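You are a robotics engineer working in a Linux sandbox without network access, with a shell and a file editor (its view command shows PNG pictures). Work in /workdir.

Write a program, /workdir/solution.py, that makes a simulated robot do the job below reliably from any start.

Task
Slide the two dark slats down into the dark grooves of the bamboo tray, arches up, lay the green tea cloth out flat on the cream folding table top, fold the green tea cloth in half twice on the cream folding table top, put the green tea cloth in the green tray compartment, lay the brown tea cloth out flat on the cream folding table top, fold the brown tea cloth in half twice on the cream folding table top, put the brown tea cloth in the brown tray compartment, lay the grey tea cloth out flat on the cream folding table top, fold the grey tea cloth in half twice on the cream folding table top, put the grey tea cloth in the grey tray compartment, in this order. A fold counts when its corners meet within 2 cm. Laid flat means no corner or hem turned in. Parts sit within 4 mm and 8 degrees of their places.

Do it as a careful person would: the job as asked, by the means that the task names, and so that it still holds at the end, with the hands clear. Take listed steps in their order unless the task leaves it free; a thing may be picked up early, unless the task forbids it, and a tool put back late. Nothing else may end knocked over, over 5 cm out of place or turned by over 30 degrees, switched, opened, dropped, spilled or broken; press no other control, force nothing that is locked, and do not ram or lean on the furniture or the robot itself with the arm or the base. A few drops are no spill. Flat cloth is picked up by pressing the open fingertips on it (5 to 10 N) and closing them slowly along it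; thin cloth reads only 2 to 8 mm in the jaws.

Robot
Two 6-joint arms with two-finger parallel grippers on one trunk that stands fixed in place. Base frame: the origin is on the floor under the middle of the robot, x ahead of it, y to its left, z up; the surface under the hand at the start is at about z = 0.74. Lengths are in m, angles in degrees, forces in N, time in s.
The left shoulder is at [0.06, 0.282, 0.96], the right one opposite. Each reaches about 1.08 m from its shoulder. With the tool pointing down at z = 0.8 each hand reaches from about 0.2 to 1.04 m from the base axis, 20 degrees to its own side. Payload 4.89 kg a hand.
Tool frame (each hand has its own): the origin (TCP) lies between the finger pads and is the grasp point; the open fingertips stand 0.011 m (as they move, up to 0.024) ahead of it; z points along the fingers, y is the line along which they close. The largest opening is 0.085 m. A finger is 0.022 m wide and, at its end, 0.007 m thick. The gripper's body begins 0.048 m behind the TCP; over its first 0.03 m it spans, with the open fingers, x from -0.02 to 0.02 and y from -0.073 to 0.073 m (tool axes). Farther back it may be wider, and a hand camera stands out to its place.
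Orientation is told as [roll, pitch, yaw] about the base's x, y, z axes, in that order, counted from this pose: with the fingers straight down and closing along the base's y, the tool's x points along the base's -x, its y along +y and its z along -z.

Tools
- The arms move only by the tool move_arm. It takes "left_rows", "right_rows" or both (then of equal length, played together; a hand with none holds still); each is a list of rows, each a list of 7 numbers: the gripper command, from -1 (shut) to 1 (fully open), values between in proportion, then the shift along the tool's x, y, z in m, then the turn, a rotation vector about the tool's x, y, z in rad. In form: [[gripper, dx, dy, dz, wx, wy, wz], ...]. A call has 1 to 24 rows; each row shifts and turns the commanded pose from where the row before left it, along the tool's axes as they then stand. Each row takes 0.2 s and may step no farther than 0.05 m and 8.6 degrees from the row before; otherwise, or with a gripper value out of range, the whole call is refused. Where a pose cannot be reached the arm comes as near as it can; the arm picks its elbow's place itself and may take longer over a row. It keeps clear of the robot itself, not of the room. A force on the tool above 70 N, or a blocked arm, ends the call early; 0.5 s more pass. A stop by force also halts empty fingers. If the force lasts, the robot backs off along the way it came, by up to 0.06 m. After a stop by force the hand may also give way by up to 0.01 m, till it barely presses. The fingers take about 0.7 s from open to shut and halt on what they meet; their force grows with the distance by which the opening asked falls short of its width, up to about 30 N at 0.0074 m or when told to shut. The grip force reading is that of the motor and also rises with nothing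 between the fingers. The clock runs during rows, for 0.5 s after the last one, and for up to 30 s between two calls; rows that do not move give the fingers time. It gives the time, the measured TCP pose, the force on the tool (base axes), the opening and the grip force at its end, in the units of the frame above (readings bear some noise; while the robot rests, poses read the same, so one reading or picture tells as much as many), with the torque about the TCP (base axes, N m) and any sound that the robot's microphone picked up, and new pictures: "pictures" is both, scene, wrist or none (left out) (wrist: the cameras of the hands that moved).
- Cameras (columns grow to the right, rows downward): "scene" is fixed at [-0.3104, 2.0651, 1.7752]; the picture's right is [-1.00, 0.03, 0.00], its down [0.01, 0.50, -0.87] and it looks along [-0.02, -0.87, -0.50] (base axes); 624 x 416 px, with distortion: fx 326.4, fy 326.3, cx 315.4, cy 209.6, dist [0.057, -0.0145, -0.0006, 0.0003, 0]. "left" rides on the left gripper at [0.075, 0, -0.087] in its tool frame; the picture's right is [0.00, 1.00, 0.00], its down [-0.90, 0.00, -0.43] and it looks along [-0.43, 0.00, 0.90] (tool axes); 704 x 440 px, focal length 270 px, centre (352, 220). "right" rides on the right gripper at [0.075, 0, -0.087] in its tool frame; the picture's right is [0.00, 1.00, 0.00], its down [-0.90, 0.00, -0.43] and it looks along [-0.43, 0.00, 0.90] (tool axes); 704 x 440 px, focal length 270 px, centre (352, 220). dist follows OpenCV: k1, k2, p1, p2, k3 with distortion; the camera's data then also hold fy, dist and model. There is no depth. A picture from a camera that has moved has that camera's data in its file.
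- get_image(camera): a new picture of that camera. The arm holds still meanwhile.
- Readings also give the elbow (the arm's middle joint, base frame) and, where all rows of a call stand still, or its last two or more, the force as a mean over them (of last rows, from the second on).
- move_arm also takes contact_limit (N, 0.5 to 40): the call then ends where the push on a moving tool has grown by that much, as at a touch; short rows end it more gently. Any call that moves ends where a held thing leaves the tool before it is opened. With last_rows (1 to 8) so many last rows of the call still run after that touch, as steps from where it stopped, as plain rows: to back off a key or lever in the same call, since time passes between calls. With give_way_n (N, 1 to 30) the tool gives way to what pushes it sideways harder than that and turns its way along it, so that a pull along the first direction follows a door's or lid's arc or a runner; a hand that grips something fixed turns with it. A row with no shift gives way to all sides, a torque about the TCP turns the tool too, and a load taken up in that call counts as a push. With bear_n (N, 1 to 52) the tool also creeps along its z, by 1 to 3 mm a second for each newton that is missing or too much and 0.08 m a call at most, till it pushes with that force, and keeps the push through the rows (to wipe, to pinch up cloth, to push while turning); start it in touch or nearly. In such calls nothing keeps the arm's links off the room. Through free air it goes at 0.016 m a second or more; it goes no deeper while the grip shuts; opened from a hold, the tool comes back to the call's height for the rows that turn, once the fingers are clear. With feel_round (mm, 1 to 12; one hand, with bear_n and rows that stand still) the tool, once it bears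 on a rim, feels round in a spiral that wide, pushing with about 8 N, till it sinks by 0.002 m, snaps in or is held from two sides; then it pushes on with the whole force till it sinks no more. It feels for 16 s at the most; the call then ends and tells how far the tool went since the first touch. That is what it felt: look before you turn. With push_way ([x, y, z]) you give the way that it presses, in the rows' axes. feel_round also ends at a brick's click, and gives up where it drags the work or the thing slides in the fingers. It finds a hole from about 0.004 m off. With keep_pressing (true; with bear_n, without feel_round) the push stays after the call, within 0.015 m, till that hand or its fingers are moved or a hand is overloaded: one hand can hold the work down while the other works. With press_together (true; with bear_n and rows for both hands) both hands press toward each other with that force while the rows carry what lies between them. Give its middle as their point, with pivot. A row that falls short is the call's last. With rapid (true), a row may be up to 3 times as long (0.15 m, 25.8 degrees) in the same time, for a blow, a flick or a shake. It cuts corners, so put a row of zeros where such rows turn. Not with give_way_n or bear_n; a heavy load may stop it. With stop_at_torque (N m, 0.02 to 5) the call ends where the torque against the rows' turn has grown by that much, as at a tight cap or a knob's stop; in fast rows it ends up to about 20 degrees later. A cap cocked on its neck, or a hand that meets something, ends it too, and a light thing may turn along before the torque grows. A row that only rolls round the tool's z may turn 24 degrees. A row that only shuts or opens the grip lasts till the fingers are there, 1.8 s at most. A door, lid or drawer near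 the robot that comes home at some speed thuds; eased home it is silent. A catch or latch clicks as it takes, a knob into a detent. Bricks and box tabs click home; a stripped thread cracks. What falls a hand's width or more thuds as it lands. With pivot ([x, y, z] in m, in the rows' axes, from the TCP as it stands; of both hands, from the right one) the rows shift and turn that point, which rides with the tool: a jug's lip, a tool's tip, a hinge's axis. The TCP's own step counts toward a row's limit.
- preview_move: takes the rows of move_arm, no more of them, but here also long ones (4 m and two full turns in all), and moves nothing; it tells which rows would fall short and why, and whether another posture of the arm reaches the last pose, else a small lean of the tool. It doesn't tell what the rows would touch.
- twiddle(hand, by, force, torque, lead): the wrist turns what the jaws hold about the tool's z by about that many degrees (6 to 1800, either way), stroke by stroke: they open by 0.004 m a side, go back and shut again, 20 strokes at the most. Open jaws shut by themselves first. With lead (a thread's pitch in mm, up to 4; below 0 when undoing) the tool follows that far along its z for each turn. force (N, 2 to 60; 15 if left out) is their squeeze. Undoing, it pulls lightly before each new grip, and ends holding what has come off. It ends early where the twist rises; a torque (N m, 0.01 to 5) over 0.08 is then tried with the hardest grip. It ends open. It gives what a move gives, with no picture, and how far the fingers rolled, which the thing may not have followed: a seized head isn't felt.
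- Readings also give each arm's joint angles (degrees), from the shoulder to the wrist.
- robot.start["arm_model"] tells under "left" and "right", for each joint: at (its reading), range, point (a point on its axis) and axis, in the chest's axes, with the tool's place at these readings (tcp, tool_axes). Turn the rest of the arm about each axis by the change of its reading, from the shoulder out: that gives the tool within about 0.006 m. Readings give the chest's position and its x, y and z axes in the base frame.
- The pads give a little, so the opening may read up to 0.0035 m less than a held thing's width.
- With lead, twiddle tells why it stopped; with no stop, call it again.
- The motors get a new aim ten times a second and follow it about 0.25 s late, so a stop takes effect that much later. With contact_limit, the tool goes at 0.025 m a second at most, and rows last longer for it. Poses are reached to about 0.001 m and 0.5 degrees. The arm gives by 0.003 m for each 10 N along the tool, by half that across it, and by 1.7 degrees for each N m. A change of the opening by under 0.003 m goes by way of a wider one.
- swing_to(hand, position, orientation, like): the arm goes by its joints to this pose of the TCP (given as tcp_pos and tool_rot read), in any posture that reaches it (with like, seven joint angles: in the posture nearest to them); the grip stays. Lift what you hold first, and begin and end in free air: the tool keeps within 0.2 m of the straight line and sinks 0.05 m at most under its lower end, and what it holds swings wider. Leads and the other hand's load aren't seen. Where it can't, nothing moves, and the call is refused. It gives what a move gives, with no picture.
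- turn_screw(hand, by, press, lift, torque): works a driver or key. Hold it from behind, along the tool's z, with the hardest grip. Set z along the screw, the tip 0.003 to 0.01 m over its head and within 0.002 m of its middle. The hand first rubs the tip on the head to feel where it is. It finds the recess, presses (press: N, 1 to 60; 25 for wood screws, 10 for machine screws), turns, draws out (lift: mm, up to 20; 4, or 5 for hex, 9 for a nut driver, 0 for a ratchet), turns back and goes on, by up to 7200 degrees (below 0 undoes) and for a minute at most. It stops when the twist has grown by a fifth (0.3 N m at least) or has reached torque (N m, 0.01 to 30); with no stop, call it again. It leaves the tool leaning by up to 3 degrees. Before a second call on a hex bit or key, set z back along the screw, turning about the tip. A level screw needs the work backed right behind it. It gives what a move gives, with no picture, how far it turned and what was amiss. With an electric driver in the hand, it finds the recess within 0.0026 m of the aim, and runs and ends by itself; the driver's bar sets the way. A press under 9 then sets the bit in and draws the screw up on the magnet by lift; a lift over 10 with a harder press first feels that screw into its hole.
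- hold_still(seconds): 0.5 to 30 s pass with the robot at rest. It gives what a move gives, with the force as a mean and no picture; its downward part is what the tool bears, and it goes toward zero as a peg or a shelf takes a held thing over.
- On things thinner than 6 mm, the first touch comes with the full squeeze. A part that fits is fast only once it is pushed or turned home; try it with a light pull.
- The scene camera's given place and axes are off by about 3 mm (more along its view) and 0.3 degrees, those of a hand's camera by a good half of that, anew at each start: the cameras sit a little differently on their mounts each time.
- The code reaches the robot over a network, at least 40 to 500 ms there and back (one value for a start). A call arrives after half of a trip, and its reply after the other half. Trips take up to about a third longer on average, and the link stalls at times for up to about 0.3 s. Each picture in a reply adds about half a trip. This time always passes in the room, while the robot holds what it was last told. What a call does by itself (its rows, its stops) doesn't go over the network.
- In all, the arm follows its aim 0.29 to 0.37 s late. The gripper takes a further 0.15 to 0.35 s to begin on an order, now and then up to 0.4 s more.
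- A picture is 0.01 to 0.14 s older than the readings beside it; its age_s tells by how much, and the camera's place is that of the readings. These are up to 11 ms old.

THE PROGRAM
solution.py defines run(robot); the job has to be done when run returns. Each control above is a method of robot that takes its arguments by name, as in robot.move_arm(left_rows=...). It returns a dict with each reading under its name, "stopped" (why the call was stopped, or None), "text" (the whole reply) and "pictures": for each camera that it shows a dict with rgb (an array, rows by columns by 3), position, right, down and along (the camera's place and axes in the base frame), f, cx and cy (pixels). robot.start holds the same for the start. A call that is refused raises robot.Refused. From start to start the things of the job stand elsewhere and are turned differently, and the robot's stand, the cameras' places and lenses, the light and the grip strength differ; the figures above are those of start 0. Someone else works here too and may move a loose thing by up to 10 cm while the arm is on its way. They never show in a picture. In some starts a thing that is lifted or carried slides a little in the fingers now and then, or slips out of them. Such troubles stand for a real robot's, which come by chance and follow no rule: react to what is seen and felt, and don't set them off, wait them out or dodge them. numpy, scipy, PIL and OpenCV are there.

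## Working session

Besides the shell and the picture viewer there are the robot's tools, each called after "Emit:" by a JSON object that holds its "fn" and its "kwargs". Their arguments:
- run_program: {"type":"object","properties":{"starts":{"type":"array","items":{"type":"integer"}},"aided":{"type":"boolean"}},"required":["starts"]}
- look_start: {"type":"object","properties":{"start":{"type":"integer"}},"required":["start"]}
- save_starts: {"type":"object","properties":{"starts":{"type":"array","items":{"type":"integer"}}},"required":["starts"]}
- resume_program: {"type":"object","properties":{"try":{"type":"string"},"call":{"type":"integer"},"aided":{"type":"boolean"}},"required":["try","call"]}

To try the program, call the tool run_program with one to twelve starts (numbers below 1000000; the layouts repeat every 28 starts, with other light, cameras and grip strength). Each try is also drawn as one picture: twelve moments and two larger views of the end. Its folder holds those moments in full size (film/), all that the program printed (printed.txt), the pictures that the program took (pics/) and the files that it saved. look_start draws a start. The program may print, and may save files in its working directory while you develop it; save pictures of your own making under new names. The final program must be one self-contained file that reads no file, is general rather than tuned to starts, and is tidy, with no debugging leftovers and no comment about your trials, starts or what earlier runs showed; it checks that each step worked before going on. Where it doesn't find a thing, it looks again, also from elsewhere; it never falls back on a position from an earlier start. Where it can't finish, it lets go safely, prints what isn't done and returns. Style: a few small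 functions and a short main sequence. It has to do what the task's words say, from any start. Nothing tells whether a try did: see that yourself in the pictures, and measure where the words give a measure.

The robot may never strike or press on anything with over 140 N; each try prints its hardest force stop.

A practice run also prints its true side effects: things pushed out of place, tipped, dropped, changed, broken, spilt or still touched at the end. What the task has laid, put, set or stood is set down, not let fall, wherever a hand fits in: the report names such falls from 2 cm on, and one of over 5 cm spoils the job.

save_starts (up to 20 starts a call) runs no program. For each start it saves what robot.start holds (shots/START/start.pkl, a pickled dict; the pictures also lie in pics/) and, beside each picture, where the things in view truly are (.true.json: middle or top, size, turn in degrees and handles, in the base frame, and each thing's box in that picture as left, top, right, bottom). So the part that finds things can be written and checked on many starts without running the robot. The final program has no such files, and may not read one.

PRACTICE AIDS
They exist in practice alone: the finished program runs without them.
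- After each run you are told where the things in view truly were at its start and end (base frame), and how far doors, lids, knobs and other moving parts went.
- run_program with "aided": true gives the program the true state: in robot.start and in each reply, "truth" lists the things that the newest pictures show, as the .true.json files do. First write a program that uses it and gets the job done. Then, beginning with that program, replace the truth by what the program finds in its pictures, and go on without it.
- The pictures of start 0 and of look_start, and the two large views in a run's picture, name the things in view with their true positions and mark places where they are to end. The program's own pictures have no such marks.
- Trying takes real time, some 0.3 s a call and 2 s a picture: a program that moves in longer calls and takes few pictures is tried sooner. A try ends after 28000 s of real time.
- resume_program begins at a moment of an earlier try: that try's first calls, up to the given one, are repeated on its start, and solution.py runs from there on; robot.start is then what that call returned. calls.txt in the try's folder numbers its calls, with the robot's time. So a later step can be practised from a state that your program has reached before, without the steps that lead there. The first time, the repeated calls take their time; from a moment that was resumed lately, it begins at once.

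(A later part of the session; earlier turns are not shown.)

View /workdir/v/a.jpg

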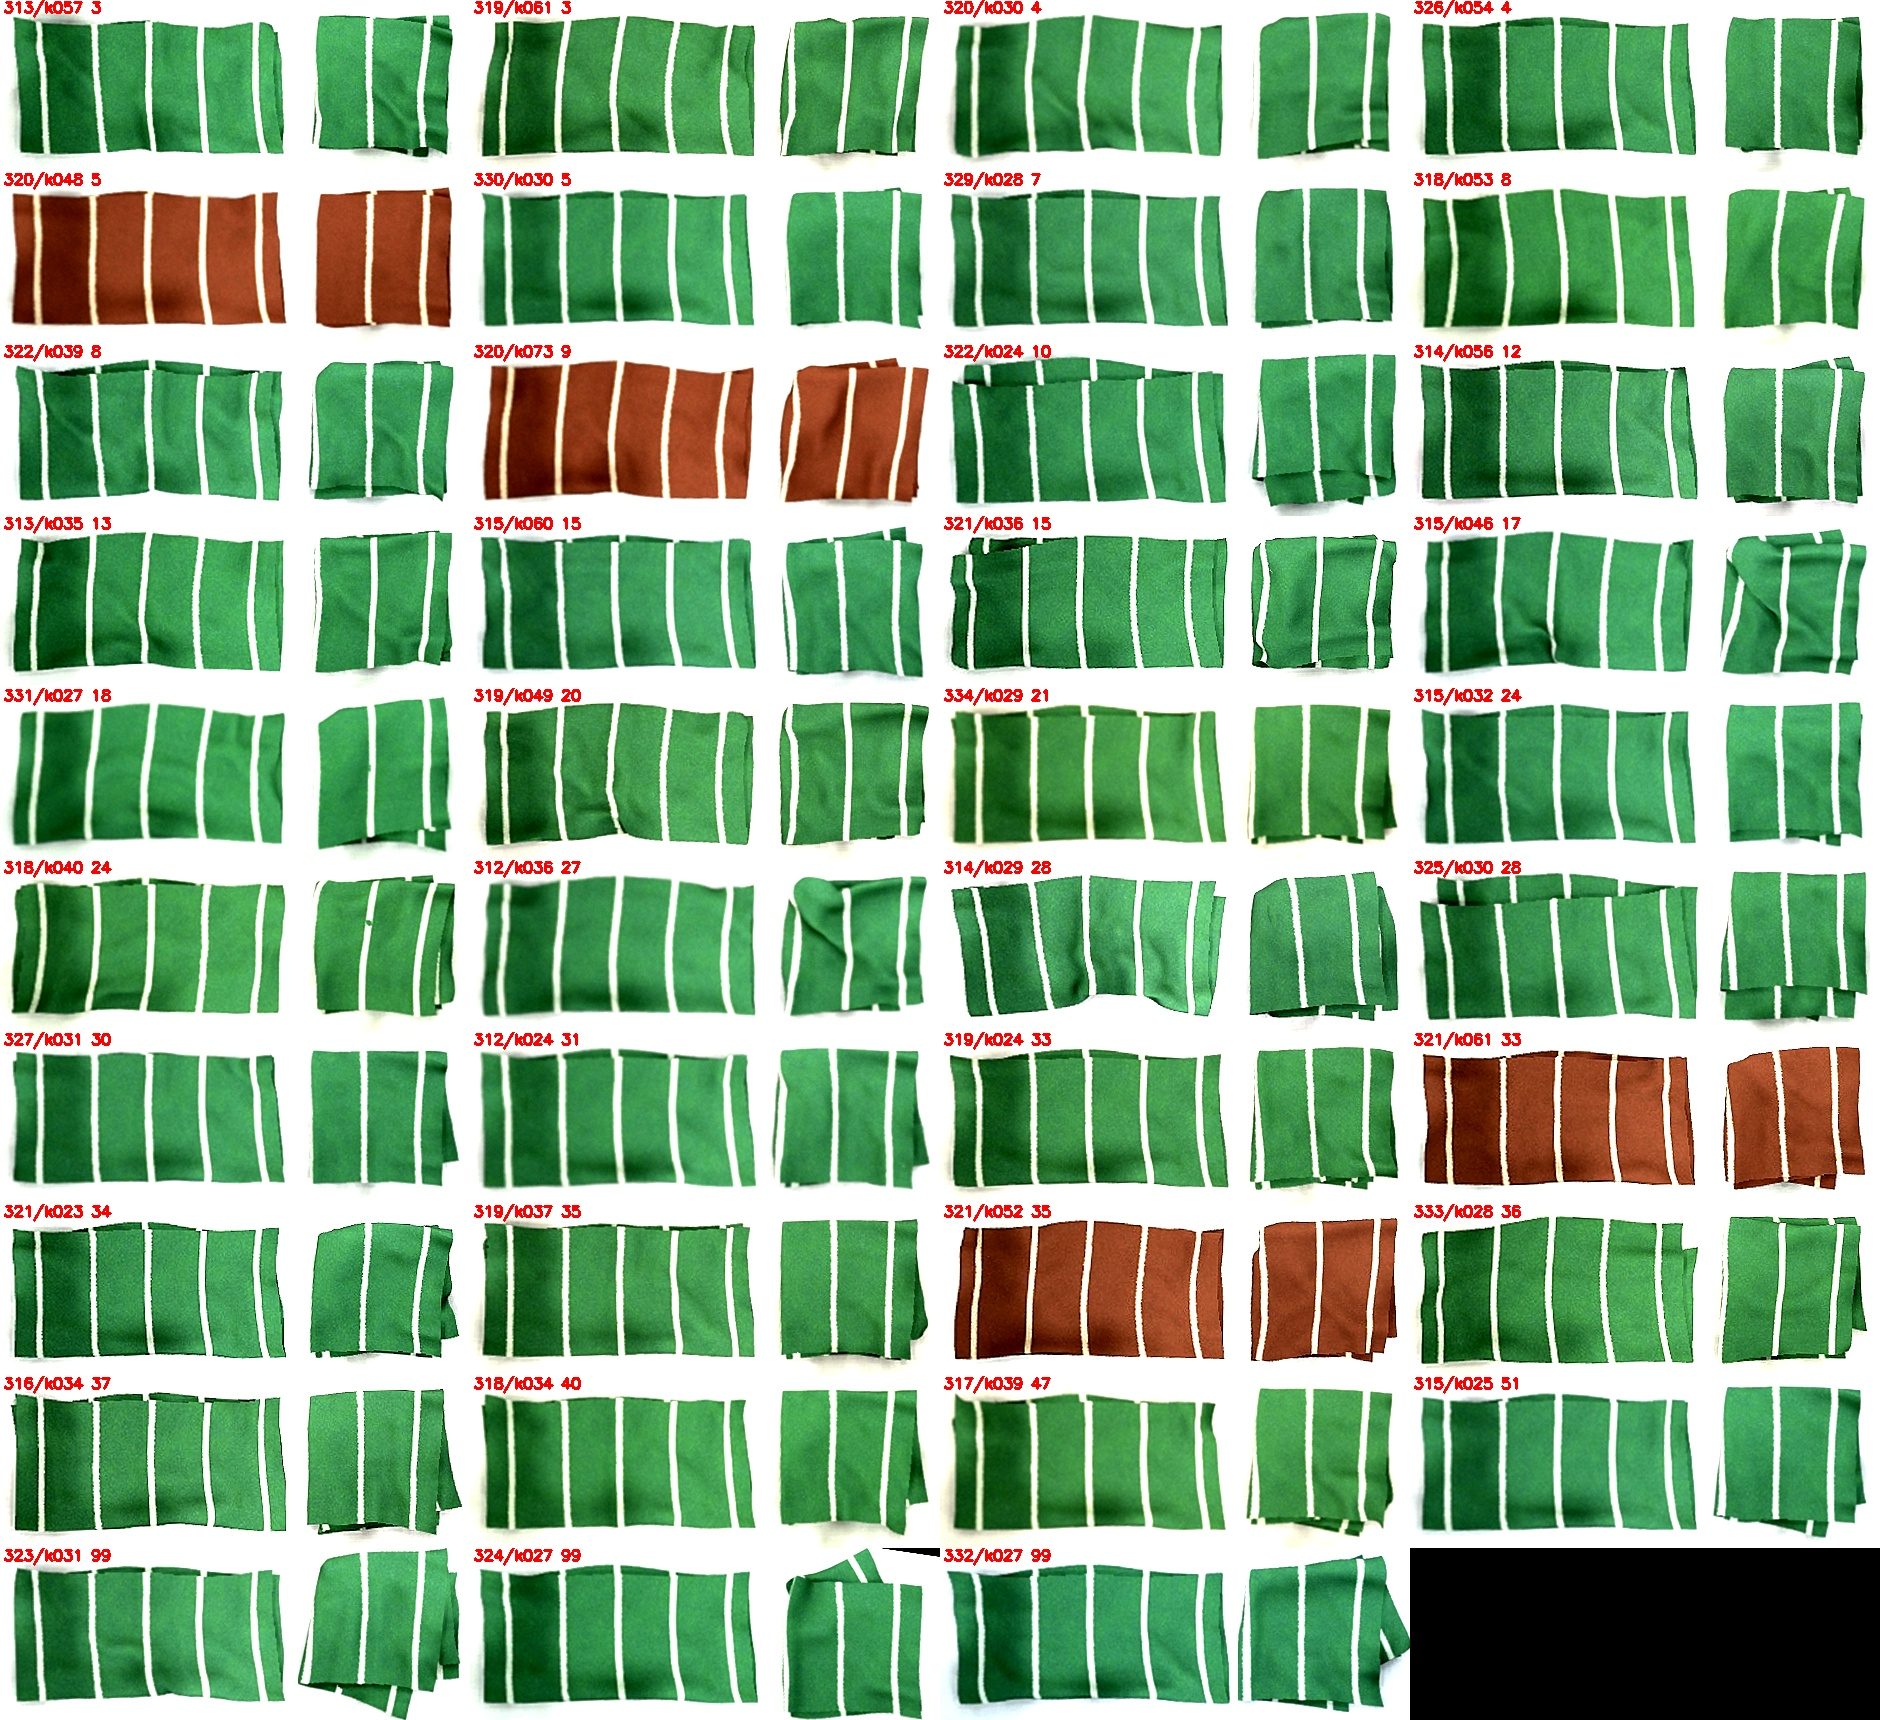

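```bash
cd /workdir; wc -l dev/p*.py; cat build.sh; cat dev/p5_fold.py
```

```text
  230 dev/p0_motion.py
  154 dev/p1_view.py
   94 dev/p1b_survey.py
  197 dev/p1c_slats.py
  129 dev/p2_scene.py
   85 dev/p3_clothsee.py
  460 dev/p4_cloth.py
  283 dev/p5_fold.py
   90 dev/p6_main.py
 1722 total
#!/bin/bash
# build.sh tail.py : debug build
cat dev/p[0-9]*.py dev/dbg.py "$@" > solution.py && python3 -m py_compile solution.py


# ---------------------------------------------------------------- folding

# The fingertips' way down with a hanging fold: distance from its end, height and lean.
FIRST_SLOPE = ((0.205, 0.135, 0), (0.14, 0.095, 10), (0.09, 0.06, 25), (0.05, 0.028, 43), (0.02, 0.011, 43), (0, 0.008, 43))
SECOND_SLOPE = ((0.205, 0.135, 0), (0.205, 0.055, 0), (0.16, 0.055, 5), (0.1, 0.05, 25), (0.03, 0.018, 43), (0, 0.009, 43))
TRAY_SLOPE = ((0.135, 0.155, 0), (0.125, 0.135, 0), (0.08, 0.11, 7), (0.025, 0.07, 13), (-0.02, 0.038, 20), (-0.04, 0.024, 20),
              (-0.038, 0.016, 20))
MEET = 0.0205                       # the corners of a fold lie nearer to each other than this


class Untidy(Exception):
    """The cloth has to be laid out anew; cloth is what was seen of it, if it still lies folded."""

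    def __init__(self, cloth=None):
        self.cloth = cloth


def filled_box(cloth, angle, size):
    """The box round the folded cloth, which has to be of about that size and well filled."""
    box = cloth.outline is not None and box_round(cloth.outline, angle)
    if box: log('rect?', (box.size * 1000).round(), round(box.angle), cloth.area / box.size.prod())  #dbg
    if not box or np.any(np.abs(box.size - size) > 0.035) or cloth.area < 0.75 * box.size.prod():
        raise Untidy()
    return box


def free_corners(square, angle):
    """The places of the folded cloth's own corners that show, and the place that a covered one must then have."""
    across = np.degrees(np.angle(grain(square.stripes * (square.depth > 0.012)))) / 2
    frame = Box(square.outline.mean(0), angle + wrap(across - angle, 180), (0, 0))
    frame.axes[1] *= -1
    points, run = frame.local(square.outline), np.arange(-0.05, 0.07, 0.001)
    shown = points[[np.argmax(points @ heading(turn)) for turn in range(-72, -17, 9)]]
    band = shown[:, 1].mean() + np.arange(0.012, 0.03, 0.001)
    light = ndimage.uniform_filter1d(square.plan.at(square.stripes, frame.place(run[:, None], band)).mean(1), 5)
    stripe = run[49:][np.argmax(light[49:] * ndimage.maximum_filter1d(light, 13)[:-49])]
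    spine = points[np.abs(points[:, 0] - stripe) < 0.012, 1].max(initial=0)
    fold = points[np.abs(points[:, 1] - band.mean()) < 0.01, 0].min(initial=0)
    covered = min(stripe + 0.02, 2 * fold + SIDE + 0.01 - shown[:, 0].max()), spine - SIDE / 2 - 0.002
    return frame.place(*np.vstack([shown, covered]).T)


def carried(p, old, new):
    """The pose that is to the new box as p is to the old one."""
    return np.r_[new.place(*old.local(p[:2])), p[2], p[3] + wrap(new.angle - old.angle), old.axes @ p[4:] @ new.axes]


def stepped(goals, old, new, steps):
    """Each hand's poses at these (distance, height, lean) along the new box, from its place in it."""
    return {hand: [leaning(shifted(carried(p, old, new), along * new.axes[0], height), lean * new.axes[0])
                   for along, height, lean in steps] for hand, p in goals.items()}


def lift_doubled(arms, goals, line, new, slope):
    """Lifts the pinched fold line till both halves hang, and takes it to the top of the slope that ends at the new box."""
    along, height, _ = slope[0]
    ways = {hand: [] for hand in goals}
    for share in np.linspace(0, 1, 7):
        frame = Box(line.centre + share * (new.place(along, 0) - line.centre), line.angle + share * wrap(new.angle - line.angle), line.size)
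        for hand, way in stepped(goals, line, frame, [(0, height, 0)]).items():
            ways[hand] += way
    carry(arms, ways, step=0.035, rest=3)


def carry(arms, ways, **options):
    """Takes the hands that hold the folded cloth along these ways."""
    if not arms.move(ways, **options) or len(holding(arms, ways)) < len(ways):
        raise Untidy()


def release_fold(arms, goals, line, new, gap):
    """Opens the leaning fingers while the lower ones stay on the table, and draws them off the fold."""
    arms.play({hand: [shifted(arms.aim[hand], 0.36 * gap * k * new.axes[0], 0.36 * gap * k) for k in (0.3, 0.7, 1, 1, 1)]
               for hand in goals}, dict.fromkeys(goals, gap))
    arms.move(stepped(goals, line, new, ((-0.03, 0.015, 43), (-0.04, 0.035, 43))), step=0.01)


def fold_first(arms, scene, cloth):
    """Doubles the flat cloth across its stripes, between the middles of two hems; gives the strip."""
    across = np.degrees(np.angle(grain(cloth.stripes * (cloth.depth > 0.008)))) / 2
    corners = cloth.corners(scene.spot.angle + 90 * (abs(wrap(across - scene.spot.angle, 180)) > 45))[1]
    hems = {'right': cloth.arc(corners[0], corners[3]), 'left': cloth.arc(corners[1], corners[2])}
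    middles = {hand: hem[np.argmin(np.abs(np.linalg.norm(hem - hem[0], axis=1) - np.linalg.norm(hem - hem[-1], axis=1)))]
               for hand, hem in hems.items()}
    along = unit(middles['left'] - middles['right'])
    line = Box((middles['left'] + middles['right']) / 2, bearing(along) - 90, (SIDE, SIDE))
    new = Box(scene.spot.place(-0.01, 0.105), scene.spot.angle - 90, line.size)
    goals = edge_poses(scene, {'right': middles['right'] + 0.014 * along, 'left': middles['left'] - 0.014 * along})
    if goals: draw(cloth.plan.name, cloth, list(goals.values()))  #dbg
    if not goals:
        lift_by_one(arms, scene, cloth, cloth.sharp_points())
    if not goals or len(pinch(arms, goals)) < 2:
        raise Untidy()
    lift_doubled(arms, goals, line, new, FIRST_SLOPE)
    carry(arms, stepped(goals, line, new, FIRST_SLOPE[1:]), step=0.03)
    release_fold(arms, goals, line, new, 0.014)
    return look_at_strip(arms, scene)


def middle_poses(scene, strip):
    """The box along the strip towards its upper half to be, and the hands' poses at both ends of the line across it."""
    box, corners = strip.corners(scene.spot.angle)
    line = Box(np.mean([tip.xy for tip in corners], 0), bearing(corners[0].xy + corners[3].xy - corners[1].xy - corners[2].xy), box.size)
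    row = line.place(-0.003, np.arange(0.1, -0.1, -0.001))
    row = row[strip.plan.at(strip.depth, row) > 0.003][10:][-106:]
    line.centre = row.mean(0)
    goals = {'right': tilted(row[0], line.angle % 360 - 90, 3), 'left': tilted(row[-1], line.angle % 360 - 270, 15)}
    draw(strip.plan.name, strip, list(goals.values()))  #dbg
    return line, goals


def pinch_middle(arms, scene, strip):
    """Pinches up both layers at the ends of the line across the strip's middle; gives what middle_poses gives."""
    gap = 0.037
    for _ in range(6):
        line, goals = middle_poses(scene, strip)
        held, width = pinch(arms, goals, gap=gap, force=10), arms.width('right')
        if len(held) == 2 and 0.0028 < width < 0.0062:
            return line, {**goals, 'left': shifted(goals['left'], 0.003 * unit(goals['left'][:2] - line.centre))}
        arms.move({hand: [raised(p, 0.006)] for hand, p in goals.items()}, step=0.01)
        smooth_out(arms, goals, gap + 0.006)
        gap = min(0.038, gap + 0.001) if width < 0.004 else gap - 0.002
        strip = look_at_strip(arms, scene)
    raise Untidy(strip)


def fold_second(arms, scene, strip):
    """Lifts the strip by its middle and draws the halves in over the table's edge; gives the square."""
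    new = Box(scene.spot.place(-0.06, 0.035), scene.spot.angle + 90, strip.box.size)
    line, goals = pinch_middle(arms, scene, strip)
    lift_doubled(arms, goals, line, new, SECOND_SLOPE)
    carry(arms, stepped(goals, line, new, SECOND_SLOPE[1:]), step=0.03)
    release_fold(arms, goals, line, new, 0.018)
    return look_at_square(arms, scene, 'left', new.place(SIDE / 4, 0), new.angle)


def nudge_corner(arms, square):
    """Holds the square at its first fold and draws a lower corner that sticks out up to the others; True if there was one."""
    box = square.box
    corners = (free_corners(square, box.angle) - square.corner) @ box.axes.T
    strays = corners[np.argmin(corners, 0)]
    side = int(strays[1, 0] > strays[0, 1])
    along, out, short, proud = box.axes[side], box.axes[1 - side], -strays[side, side], strays[side, 1 - side]
    if short < 0.012 or proud < 0.004:
        return False
    goals = {'right': tilted(square.corner - (short + 0.009) * along + max(proud - 0.002, 0.008) * out, box.angle % 360 - 180 + 90 * side, 0),
             'left': tilted(box.place(0.04, 0.012 - box.size[1] / 2), box.angle % 360 - 270, 20)}
    draw(square.plan.name, square, list(goals.values())); log('NUDGE', side, short, proud, room_between(goals, 0.))  #dbg
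    rub(arms, goals, {'right': (short + 0.003) * along - 0.3 * proud * out, 'left': 0 * out})
    return True


def look_at_strip(arms, scene):
    """Gives the strip if its corners meet, with its ends drawn apart first if a ridge shortens it."""
    for is_last in (False, True):
        strip = look_at_cloth(arms, scene, scene.spot.place(-0.01, 0.04), 0.36)
        box = strip.box = filled_box(strip, scene.spot.angle, (SIDE, SIDE / 2))
        strip.corner = strip.corners(box.angle)[1][3].xy + 0.01 * box.axes[1]
        short, reach = SIDE + 0.008 - box.size[0], box.size[0] / 2 - 0.025
        goals = edge_poses(scene, {'right': box.place(-reach, -0.015), 'left': box.place(reach, -0.015)})
        if is_last or short < 0.006 or not goals:
            return approved(arms, scene, strip, 2 * max(box.size - (SIDE + 0.005, SIDE / 2 + 0.005)))
        log('stretch', short)  #dbg
        rub(arms, goals, {'right': -(short / 2 + 0.003) * box.axes[0], 'left': (short / 2 + 0.003) * box.axes[0]})


def approved(arms, scene, cloth, apart):
    """Gives the folded cloth back if its corners, that far apart, meet, or if there is no time left to do it over."""
    log(cloth.plan.name, 'SPREAD', round(cloth.box.angle), round(cloth.box.size[0], 2), round(apart * 1000))  #dbg
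    scene.is_neat = scene.is_neat and apart <= MEET
    if apart > MEET and spare_time(arms, scene) > 0:
        raise Untidy(cloth)
    return cloth


def measured(arms, scene, square, angle):
    """Gives the square if its corners meet, with its box, whose first side runs from the last fold to the hems."""
    square.box = filled_box(square, angle, (SIDE / 2, SIDE / 2))
    corners = free_corners(square, angle)
    square.corner = corners[-1]
    return approved(arms, scene, square, np.linalg.norm(corners[:, None] - corners, axis=2).max())


def look_at_square(arms, scene, hand, xy, angle):
    return measured(arms, scene, look_at_cloth(arms, scene, xy, 0.28, hand), angle)


def open_out(arms, scene, cloth):
    """Lifts the folded cloth by its uppermost corner and draws it out on the table again; gives what drag gives."""
    box, is_in_tray = cloth.box, scene.tray.holds(cloth.box.centre)
    xy, inward = cloth.corner - np.sign(box.local(cloth.corner)) * (0.027, 0.016) @ box.axes, bearing(box.centre - cloth.corner)
    if is_in_tray:
        box = compartment(scene)
        xy = box.place(*np.clip(box.local(xy), -0.05, 0.05))
    arms.travel({'left': scene.park['left']})
    goal = pose(xy, 0.004 + FLOOR * is_in_tray, wrap(box.angle - 90, 180))
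    draw(cloth.plan.name, cloth, [goal]); log('OPENOUT')  #dbg
    if pinch_top(arms, 'right', goal, inward, 0.029, 4.5):
        return drag(arms, 'right', hang(arms, scene, 'right', inward))
    return None if is_in_tray else []


def slide_square(arms, scene, square):
    """Slides the square under two fingertips till its last fold faces its compartment; gives what is then seen of it."""
    approach(arms, {'right': pose(square.box.centre, -0.003, square.box.angle)}, 0.07)
    press(arms, 0.07, {'right': np.zeros((8, 2))}, 4)
    start = arms.aim['right']
    end = in_reach('right', pose(compartment(scene).place(0.205, 0), start[2] - TABLE_Z, scene.tray.angle))
    arms.play({'right': np.linspace(start, end, 25)[1:]}, bear_n=4)
    return look_at_square(arms, scene, 'right', end[:2], scene.tray.angle)


def take_folded(arms, scene, square):
    """Pins the folded cloth with one finger, scoops up its last fold with the other and lifts it by all its layers."""
    gap = 0.033
    for tries in range(6):
        box = square.box
        row = box.place(np.arange(-0.1, 0.1, 0.001), 0)
        edge = row[square.plan.at(square.depth, row) > 0.0005][0]
        goal = pose(edge + (gap / 2 - 0.004) * box.axes[0], 0.003, box.angle - 90, 5 * box.axes[0])
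        draw(square.plan.name, square, [goal]); log('scoop', gap)  #dbg
        approach(arms, {'right': goal}, gap)
        nip(arms, {'right': 0.5 * box.axes[0]}, gap, 8)
        width = arms.width('right')
        if 0.0025 < width < (0.0055 if tries < 3 else 0.008):
            arms.move({'right': [raised(arms.aim['right'], 0.125)]}, step=0.025)
            return
        low = raised(arms.aim['right'], -0.018)
        arms.move({'right': [low]}, step=0.01)
        arms.play({'right': [shifted(low, -share * gap / 2 * box.axes[0]) for share in (0, 0, 0.25, 0.5, 0.75, 1)]},
                  {'right': gap * np.array([0.25, 0.5, 0.75, 1, 1, 1])})
        gap = min(0.037, gap + 0.003) if width < 0.004 else max(0.027, gap - 0.003)
        square = look_at_square(arms, scene, 'right', box.centre, box.angle)
    raise Untidy(square)


def put_in_tray(arms, scene):
    """Draws the hanging square over the tray's rim into its compartment, with the fingers trailing."""
    patch = compartment(scene)
    path = [pose(patch.place(across, -0.003), height, patch.angle - 90, lean * patch.axes[0]) for across, height, lean in TRAY_SLOPE]
    if arms.move({'right': path[:1]}, step=0.02, turn=6, rest=4) and lay(arms, {'right': path}) and holding(arms, ['right']):
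        let_go(arms, ['right'], 0.018)
        arms.move({'right': [shifted(path[-1], -0.015 * patch.axes[0], 0.02)]}, step=0.01)
    else:
        raise Untidy()


def stripes(plan):
    ridges = cv2.morphologyEx(-plan.dark, cv2.MORPH_TOPHAT, disc(5))
    return opened(plan.seen & (ridges > 0.3) & ~plan.tint('bamboo'), 1)


def cloth_on_patch(plan, empty, patch, colour):
    """The folded cloth on the patch of its own colour, where only a step into its shadow shows its edge."""
    outward = (plan.xy - patch.centre) / np.linalg.norm(plan.xy - patch.centre, axis=2, keepdims=True).clip(1e-3)
    now, before = ((np.dstack(np.gradient(cv2.GaussianBlur(dark, (0, 0), 0.8))[::-1]) * outward).sum(2)
                   for dark in (plan.dark, empty.at(empty.dark, plan.xy)))
    steps = (now - before > 0.018 + 0.25 * ndimage.maximum_filter(np.abs(before), 7)) & patch.holds(plan.xy, 0.002)
    bamboo = (empty.at(empty.tint('bamboo') * 1., plan.xy) > 0.99) & patch.holds(plan.xy, (0.02, 0.008))
    edges = steps | bamboo & opened(np.linalg.norm(plan.hue - TINTS[colour], axis=2) < 0.13, 1)
    return Cloth(plan, ~grown(~hull(np.any([np.zeros_like(edges), *patches(plan, edges, 25e-6, 0)], 0)), 1))


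def compartment(scene):
    return Box(scene.tray.place(0, scene.places[scene.colour]), scene.tray.angle, PAD)


def look_in_tray(arms, scene):
    return look(arms, 'right', compartment(scene).centre, OVERHEAD, scene.tray.angle, 0.2, FLOOR)


def lies_smooth(scene, plan):
    """Whether the cloth lies in its compartment, off the rims, with both its upper stripes straight and whole."""
    patch = compartment(scene)
    lines = grown(stripes(plan) & patch.holds(plan.xy, (0.0125, 0.0075)), 3) * 1.
    across, along = np.mgrid[-0.075:0.075:0.001, -0.075:0.075:0.001]
    lengths = np.array([plan.at(lines, patch.place(across + slant * along, along)).sum(1) for slant in np.linspace(-0.3, 0.3, 21)])
    length = np.minimum(lengths[:, :-52], ndimage.maximum_filter(lengths, (7, 17))[:, 52:]).max()
    spilt = plan.at(plan.tint(scene.colour) * 1., patch.place(np.array([[-0.092], [0.092]]), along[0])).sum()
    log(plan.name, 'intray', length, spilt)  #dbg
    return length > 116 and spilt < 15
```

```bash
cd /workdir; cat dev/p6_main.py dev/p1b_survey.py; cat dev/e25.py
```

```text
# ---------------------------------------------------------------- the job

class Scene:
    """What has been found so far."""

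    def __init__(self):
        self.basket = self.home = None
        self.rough = []


def store(arms, scene, square):
    """Puts the folded cloth in its compartment and checks how it lies there."""
    arms.travel({'left': scene.park['left']})
    with suppress(Trouble):
        sight_tray(arms, scene, scene.places[scene.colour])
    empty = look_in_tray(arms, scene)
    log(empty.name, 'empty')  #dbg
    take_folded(arms, scene, slide_square(arms, scene, square))
    put_in_tray(arms, scene)
    plan = look_in_tray(arms, scene)
    smooth = lies_smooth(scene, plan)
    square = measured(arms, scene, cloth_on_patch(plan, empty, compartment(scene), scene.colour), scene.tray.angle)
    if not smooth:
        approved(arms, scene, square, SIDE)


def put_away(arms, scene, colour):
    """Lays that cloth out, folds it twice and puts it in its compartment; what comes out untidy is done again."""
    scene.colour, scene.is_new, laid = colour, True, None
    for _ in range(20):
        cloth = flatten(arms, scene, fetch(arms, scene) if laid is None else laid)
        laid = None
        log('FLAT', arms.reply['time_s']); variant()  #dbg
        try:
            if cloth:
                store(arms, scene, fold_second(arms, scene, fold_first(arms, scene, cloth)))
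                log('PLACED', arms.reply['time_s'])  #dbg
                scene.rough += [] if scene.is_neat else [colour]
                return
        except Untidy as untidy:
            laid = open_out(arms, scene, untidy.cloth) if untidy.cloth else put_down(arms, scene)
    raise Trouble(f'the {colour} cloth does not come out neatly folded')


def survey_table(arms, scene):
    """Finds the table and the basket, and draws the basket up beside the tray."""
    find_table(arms, scene)
    plan_work(scene)
    find_basket(arms, scene, scene.tray.place(0.25, 0.04))
    scene.home = scene.basket
    slide_basket(arms, scene, scene.near, 1, 0.1)


def put_basket_back(arms, scene):
    if dist(scene.basket.centre, scene.aside.centre) < 0.15:
        slide_basket(arms, scene, scene.near, -1, 0.13)
    slide_basket(arms, scene, scene.home, 1, 0.1)


def clear_hands(arms, scene):
    """Sets down what is still held and takes the open hands up, clear of everything."""
    if scene.home:
        put_down(arms, scene)
    for hand in holding(arms, SHOULDER):
        if not arms.gap[hand]:
            arms.move({hand: [pose(arms.aim[hand], 0, arms.aim[hand][3])]}, step=0.005, contact_limit=3)
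            let_go(arms, [hand], SLAT_GAP)
    arms.travel({hand: raised(p, 0.02) for hand, p in arms.aim.items()}, clear=0.2)
    arms.grip(SHOULDER, OPEN)


def run(robot):
    arms, scene = Arms(robot), Scene()
    steps = [('finding the tray', find_tray), ('seating the slats', seat_slats), ('clearing the table', survey_table),
             *((f'putting the {colour} cloth away', partial(put_away, colour=colour)) for colour in COLOURS),
             ('putting the basket back', put_basket_back)]
    try:
        while steps:
            steps[0][1](arms, scene)
            steps.pop(0)
    except (Trouble, robot.Refused) as trouble:
        print(f'Stopped: {trouble}. Not done:', ', '.join(name for name, _ in steps))
    for colour in scene.rough:
        print(f'Not done: the {colour} cloth is in its compartment, but was not laid flat and folded within 2 cm.')
    if not steps and not scene.rough:
        print('The slats are seated and the three cloths lie folded in the tray.')
    with suppress(Trouble, robot.Refused):
        clear_hands(arms, scene)


# ---------------------------------------------------------------- the tray and the table

COLOURS = ('green', 'brown', 'grey')
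TRAY = (0.182, 0.502)
FLOOR = 0.007                       # of the tray, over the table
PAD = (0.145, 0.135)                # the coloured patch in a compartment
PITCH = 0.165                       # from one compartment to the next
TABLE = (1.2, 0.69)
OVERHEAD = 0.26                     # slats and grooves are seen from the same height, so that the camera's errors cancel
AWAY = pose((0.6, 0.36), 0.3, -60)  # where the left hand waits while the right one surveys


def patches(plan, mask, least, speck=1):
    """The cells of each patch of the mask that has at least that area."""
    labels, count = ndimage.label(opened(mask, speck))
    return [labels == k for k in 1 + np.flatnonzero(np.bincount(labels.ravel())[1:] * plan.cell ** 2 > least)]


def find_pads(plan):
    """The boxes of the coloured patches that are seen whole within the tray's bamboo, by colour."""
    pads = {}
    masks = (*map(plan.tint, COLOURS), plan.seen & ~plan.tint('bamboo'))
    for hole in (hole for mask in masks for hole in patches(plan, mask, 0.85 * np.prod(PAD), 5)):
        hue = np.median(plan.hue[hole], 0)
        points = plan.xy[blob(hole & (np.linalg.norm(plan.hue - hue, axis=2) < 0.14), 2, 2)]
        box = box_round(points, 0) if len(points) else None
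        if box and np.allclose(sorted(box.size), sorted(PAD), atol=0.008):
            pads[min(COLOURS, key=lambda colour: np.linalg.norm(hue - TINTS[colour]))] = Box(points.mean(0), box.angle, PAD)
    return pads


def tray_angle(a, b):
    """The bearing across the tray, given two points along it, such that its second axis points to the robot."""
    return bearing((a - b) * np.sign(np.linalg.norm(b) - np.linalg.norm(a))) - 90


def find_tray(arms, scene):
    """Finds the tray, first roughly by its bamboo and then from above, and the order of its compartments."""
    pic = arms.picture('right')
    plan = Plan(pic, hidden(pic, arms, 'right'), arms.aim['right'], 0.5, FLOOR, 0.002)
    for elsewhere in product((0.55, 0.72), (-0.25, -0.05, -0.45)):
        bamboo = cluster(plan.tint('bamboo'), 8)
        xy, angle = np.array(elsewhere), 0
        if bamboo.sum() * plan.cell ** 2 > 0.006:
            box = box_round(plan.xy[bamboo], 0)
            xy, angle = box.centre, tray_angle(box.centre, box.centre + 0.01 * box.axes[np.argmax(box.size)])
        plan = look(arms, 'right', xy, 0.42, angle, 0.45, FLOOR, 0.0015, {'left': AWAY})
        pads = {colour: pad.centre for colour, pad in find_pads(plan).items()}
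        if len(pads) == 3:
            ends = max(combinations(pads.values(), 2), key=lambda pair: dist(*pair))
            scene.tray = Box(np.mean(ends, 0), tray_angle(*ends), TRAY)
            scene.places = {colour: PITCH * round(scene.tray.local(xy)[1] / PITCH) for colour, xy in pads.items()}
            return
    raise Trouble('the tray is not to be seen')


def sight_tray(arms, scene, along):
    """Looks straight down on the tray at that place along it, and corrects its box by the nearest empty compartments."""
    is_found = False
    for height in (OVERHEAD, 0.42, OVERHEAD, 0.5, OVERHEAD):
        tray = scene.tray
        if is_found and height > OVERHEAD:
            continue
        plan = look(arms, 'right', tray.place(0, along), height, tray.angle, 0.75 * height, FLOOR)
        pads = sorted(((scene.places[colour], pad) for colour, pad in find_pads(plan).items()),
                      key=lambda pair: abs(pair[0] - along))[:2]
        if pads:
            middles = [pad.centre for _, pad in pads]
            angle = tray_angle(*middles) if len(pads) > 1 else tray.angle + wrap(pads[0][1].angle - tray.angle, 90)
            scene.tray = Box(np.mean([pad.centre - place * heading(angle + 90) for place, pad in pads], 0), angle, TRAY)
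            is_found = True
            log(plan.name, 'tray', len(pads), scene.tray.centre * 1000, scene.tray.angle)  #dbg
        if is_found and height == OVERHEAD and dist(scene.tray.place(0, along), tray.place(0, along)) < 0.008:
            return plan
    raise Trouble("the tray's compartments are not to be seen")


def find_table(arms, scene):
    """Finds the table's front edge, to the left of the tray."""
    tray = scene.tray
    for along in (0.4, 0.5, 0.3):
        plan = look(arms, 'left', tray.place(along, 0.2), 0.46, tray.angle - 180, 0.5, 0., 0.002)
        top = blob(plan.seen & (plan.dark < 0.7), 4, 3)
        lines = tray.place(*np.meshgrid(along + np.linspace(-0.15, 0.25, 40), np.arange(0.65, 0.1, -0.002), indexing='ij'))
        edge = lines[np.arange(40), np.argmax(plan.at(top * 1., lines) > 0.5, 1)]
        dx, dy, *point = cv2.fitLine(np.float32(edge * 1000), cv2.DIST_L1, 0, 0.01, 0.001).ravel()
        line = Box(np.array(point) / 1000, tray.angle + wrap(bearing((dx, dy)) - tray.angle, 180), (2, 0.008))
        if np.sum(line.holds(edge) & (plan.at(plan.seen * 1., edge + 0.015 * tray.axes[1]) > 0.5)) > 20:
            end = line.local(tray.centre)[0] - TRAY[0] / 2 - 0.02
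            scene.table = Box(line.place(end + TABLE[0] / 2, -TABLE[1] / 2 - 0.003), line.angle, TABLE)
            return
    raise Trouble("the table's edge is not to be seen")

ORDER = list(range(323, 335))
_run = run
def variant(): pass
def held(arms, scene, tag, **more):
    log('HELD', tag, round(arms.width('right') * 1000, 1), keep('held', pic=arms.picture('right'), aim={h: arms.where(h) for h in SHOULDER}, colour=scene.colour,
        table=vars(scene.table), patch=vars(compartment(scene)), **more))
def shake(arms, hands, way):
    offs = [(0, 0.04), (0, 0), (0, 0.04), (0, 0), (0.025, 0.02), (-0.02, 0.02), (0.025, 0.02), (0, 0)]
    arms.play({h: [shifted(arms.aim[h], a * way, b) for a, b in offs] for h in hands}, rest=5, rapid=True)
def fold_second(arms, scene, strip):
    new = Box(scene.spot.place(-0.06, 0.035), scene.spot.angle + 90, strip.box.size)
    line, goals = pinch_middle(arms, scene, strip)
    lift_doubled(arms, goals, line, new, SECOND_SLOPE)
    N = ((0.205, 0.055, 0), (0.16, 0.055, 5), (0.1, 0.05, 15), (0.012, 0.018, 15))
    B = ((0.205, 0.018, 0), (0.17, 0.018, 10), (0.012, 0.016, 15))
    for k, v in enumerate(('NNKBT', 'BBKNT')[START() % 2]):
        if k: carry(arms, stepped(goals, line, new, ((0.06, 0.135, 0), (0.205, 0.135, 0))), step=0.04, rest=2)
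        if v == 'K': shake(arms, goals, new.axes[0])
        if v == 'T': goals = {**goals, 'left': shifted(goals['left'], 0.005 * unit(goals['left'][:2] - line.centre))}
        carry(arms, stepped(goals, line, new, B if v == 'B' else N), step=0.03, rest=1)
        held(arms, scene, 'fold' + v, new=vars(new))
    carry(arms, stepped(goals, line, new, SECOND_SLOPE[-1:]), step=0.03)
    release_fold(arms, goals, line, new, 0.018)
    square = look_at_square(arms, scene, 'left', new.place(SIDE / 4, 0), new.angle)
    if nudge_corner(arms, square):
        square = look_at_square(arms, scene, 'left', new.place(SIDE / 4, 0), new.angle)
    return square
def put_in_tray(arms, scene):
    patch = compartment(scene)
    slopes = {'N': ((0.135, 0.155, 0), (0.125, 0.135, 0), (0.08, 0.11, 7), (0.025, 0.07, 13), (-0.02, 0.038, 20), (-0.044, 0.024, 20), (-0.042, 0.016, 20)),
              'L': ((0.17, 0.155, 0), (0.16, 0.12, 0), (0.12, 0.095, 5), (0.07, 0.068, 18), (0.02, 0.05, 28), (-0.025, 0.038, 28), (-0.046, 0.026, 24), (-0.043, 0.016, 20))}
    first = 'NL'[START() // 2 % 2]
    for k, v in enumerate((first, 'NL'[first == 'N'], 'K' + first)):
        path = [pose(patch.place(across, -0.003), height, patch.angle - 90, lean * patch.axes[0]) for across, height, lean in slopes[v[-1]]]
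        if k: carry(arms, {'right': [pose(patch.place(0, -0.003), 0.155, patch.angle - 90)]}, step=0.03)
        carry(arms, {'right': path[:1]}, step=0.025, turn=6, rest=3)
        if v[0] == 'K': shake(arms, ['right'], patch.axes[0])
        carry(arms, {'right': path[1:]}, step=0.03, rest=1)
        held(arms, scene, 'tray' + v)
    let_go(arms, ['right'], 0.018)
    arms.move({'right': [shifted(path[-1], -0.015 * patch.axes[0], 0.02)]}, step=0.01)
def approved(arms, scene, cloth, apart):
    log(cloth.plan.name, 'SPREAD', round(cloth.box.angle), round(cloth.box.size[0], 2), round(apart * 1000))
    return cloth
_flat = is_flat
def is_flat(cloth, angle, slack): return _flat(cloth, angle, 1.2)
def run(robot):
    global check_time, variant, put_away
    log(time.ctime()); t0 = time.time(); late = lambda m: time.time() - t0 > m * 60
    def check_time(arms):
        if late(23): raise Trouble('cap')
    away = put_away
    def variant():
        if late(26): raise Trouble('cap')
    def put_away(arms, scene, colour):
        if late(16): raise Trouble('cap')
        away(arms, scene, colour)
    _run(robot)
    log(time.ctime())
```

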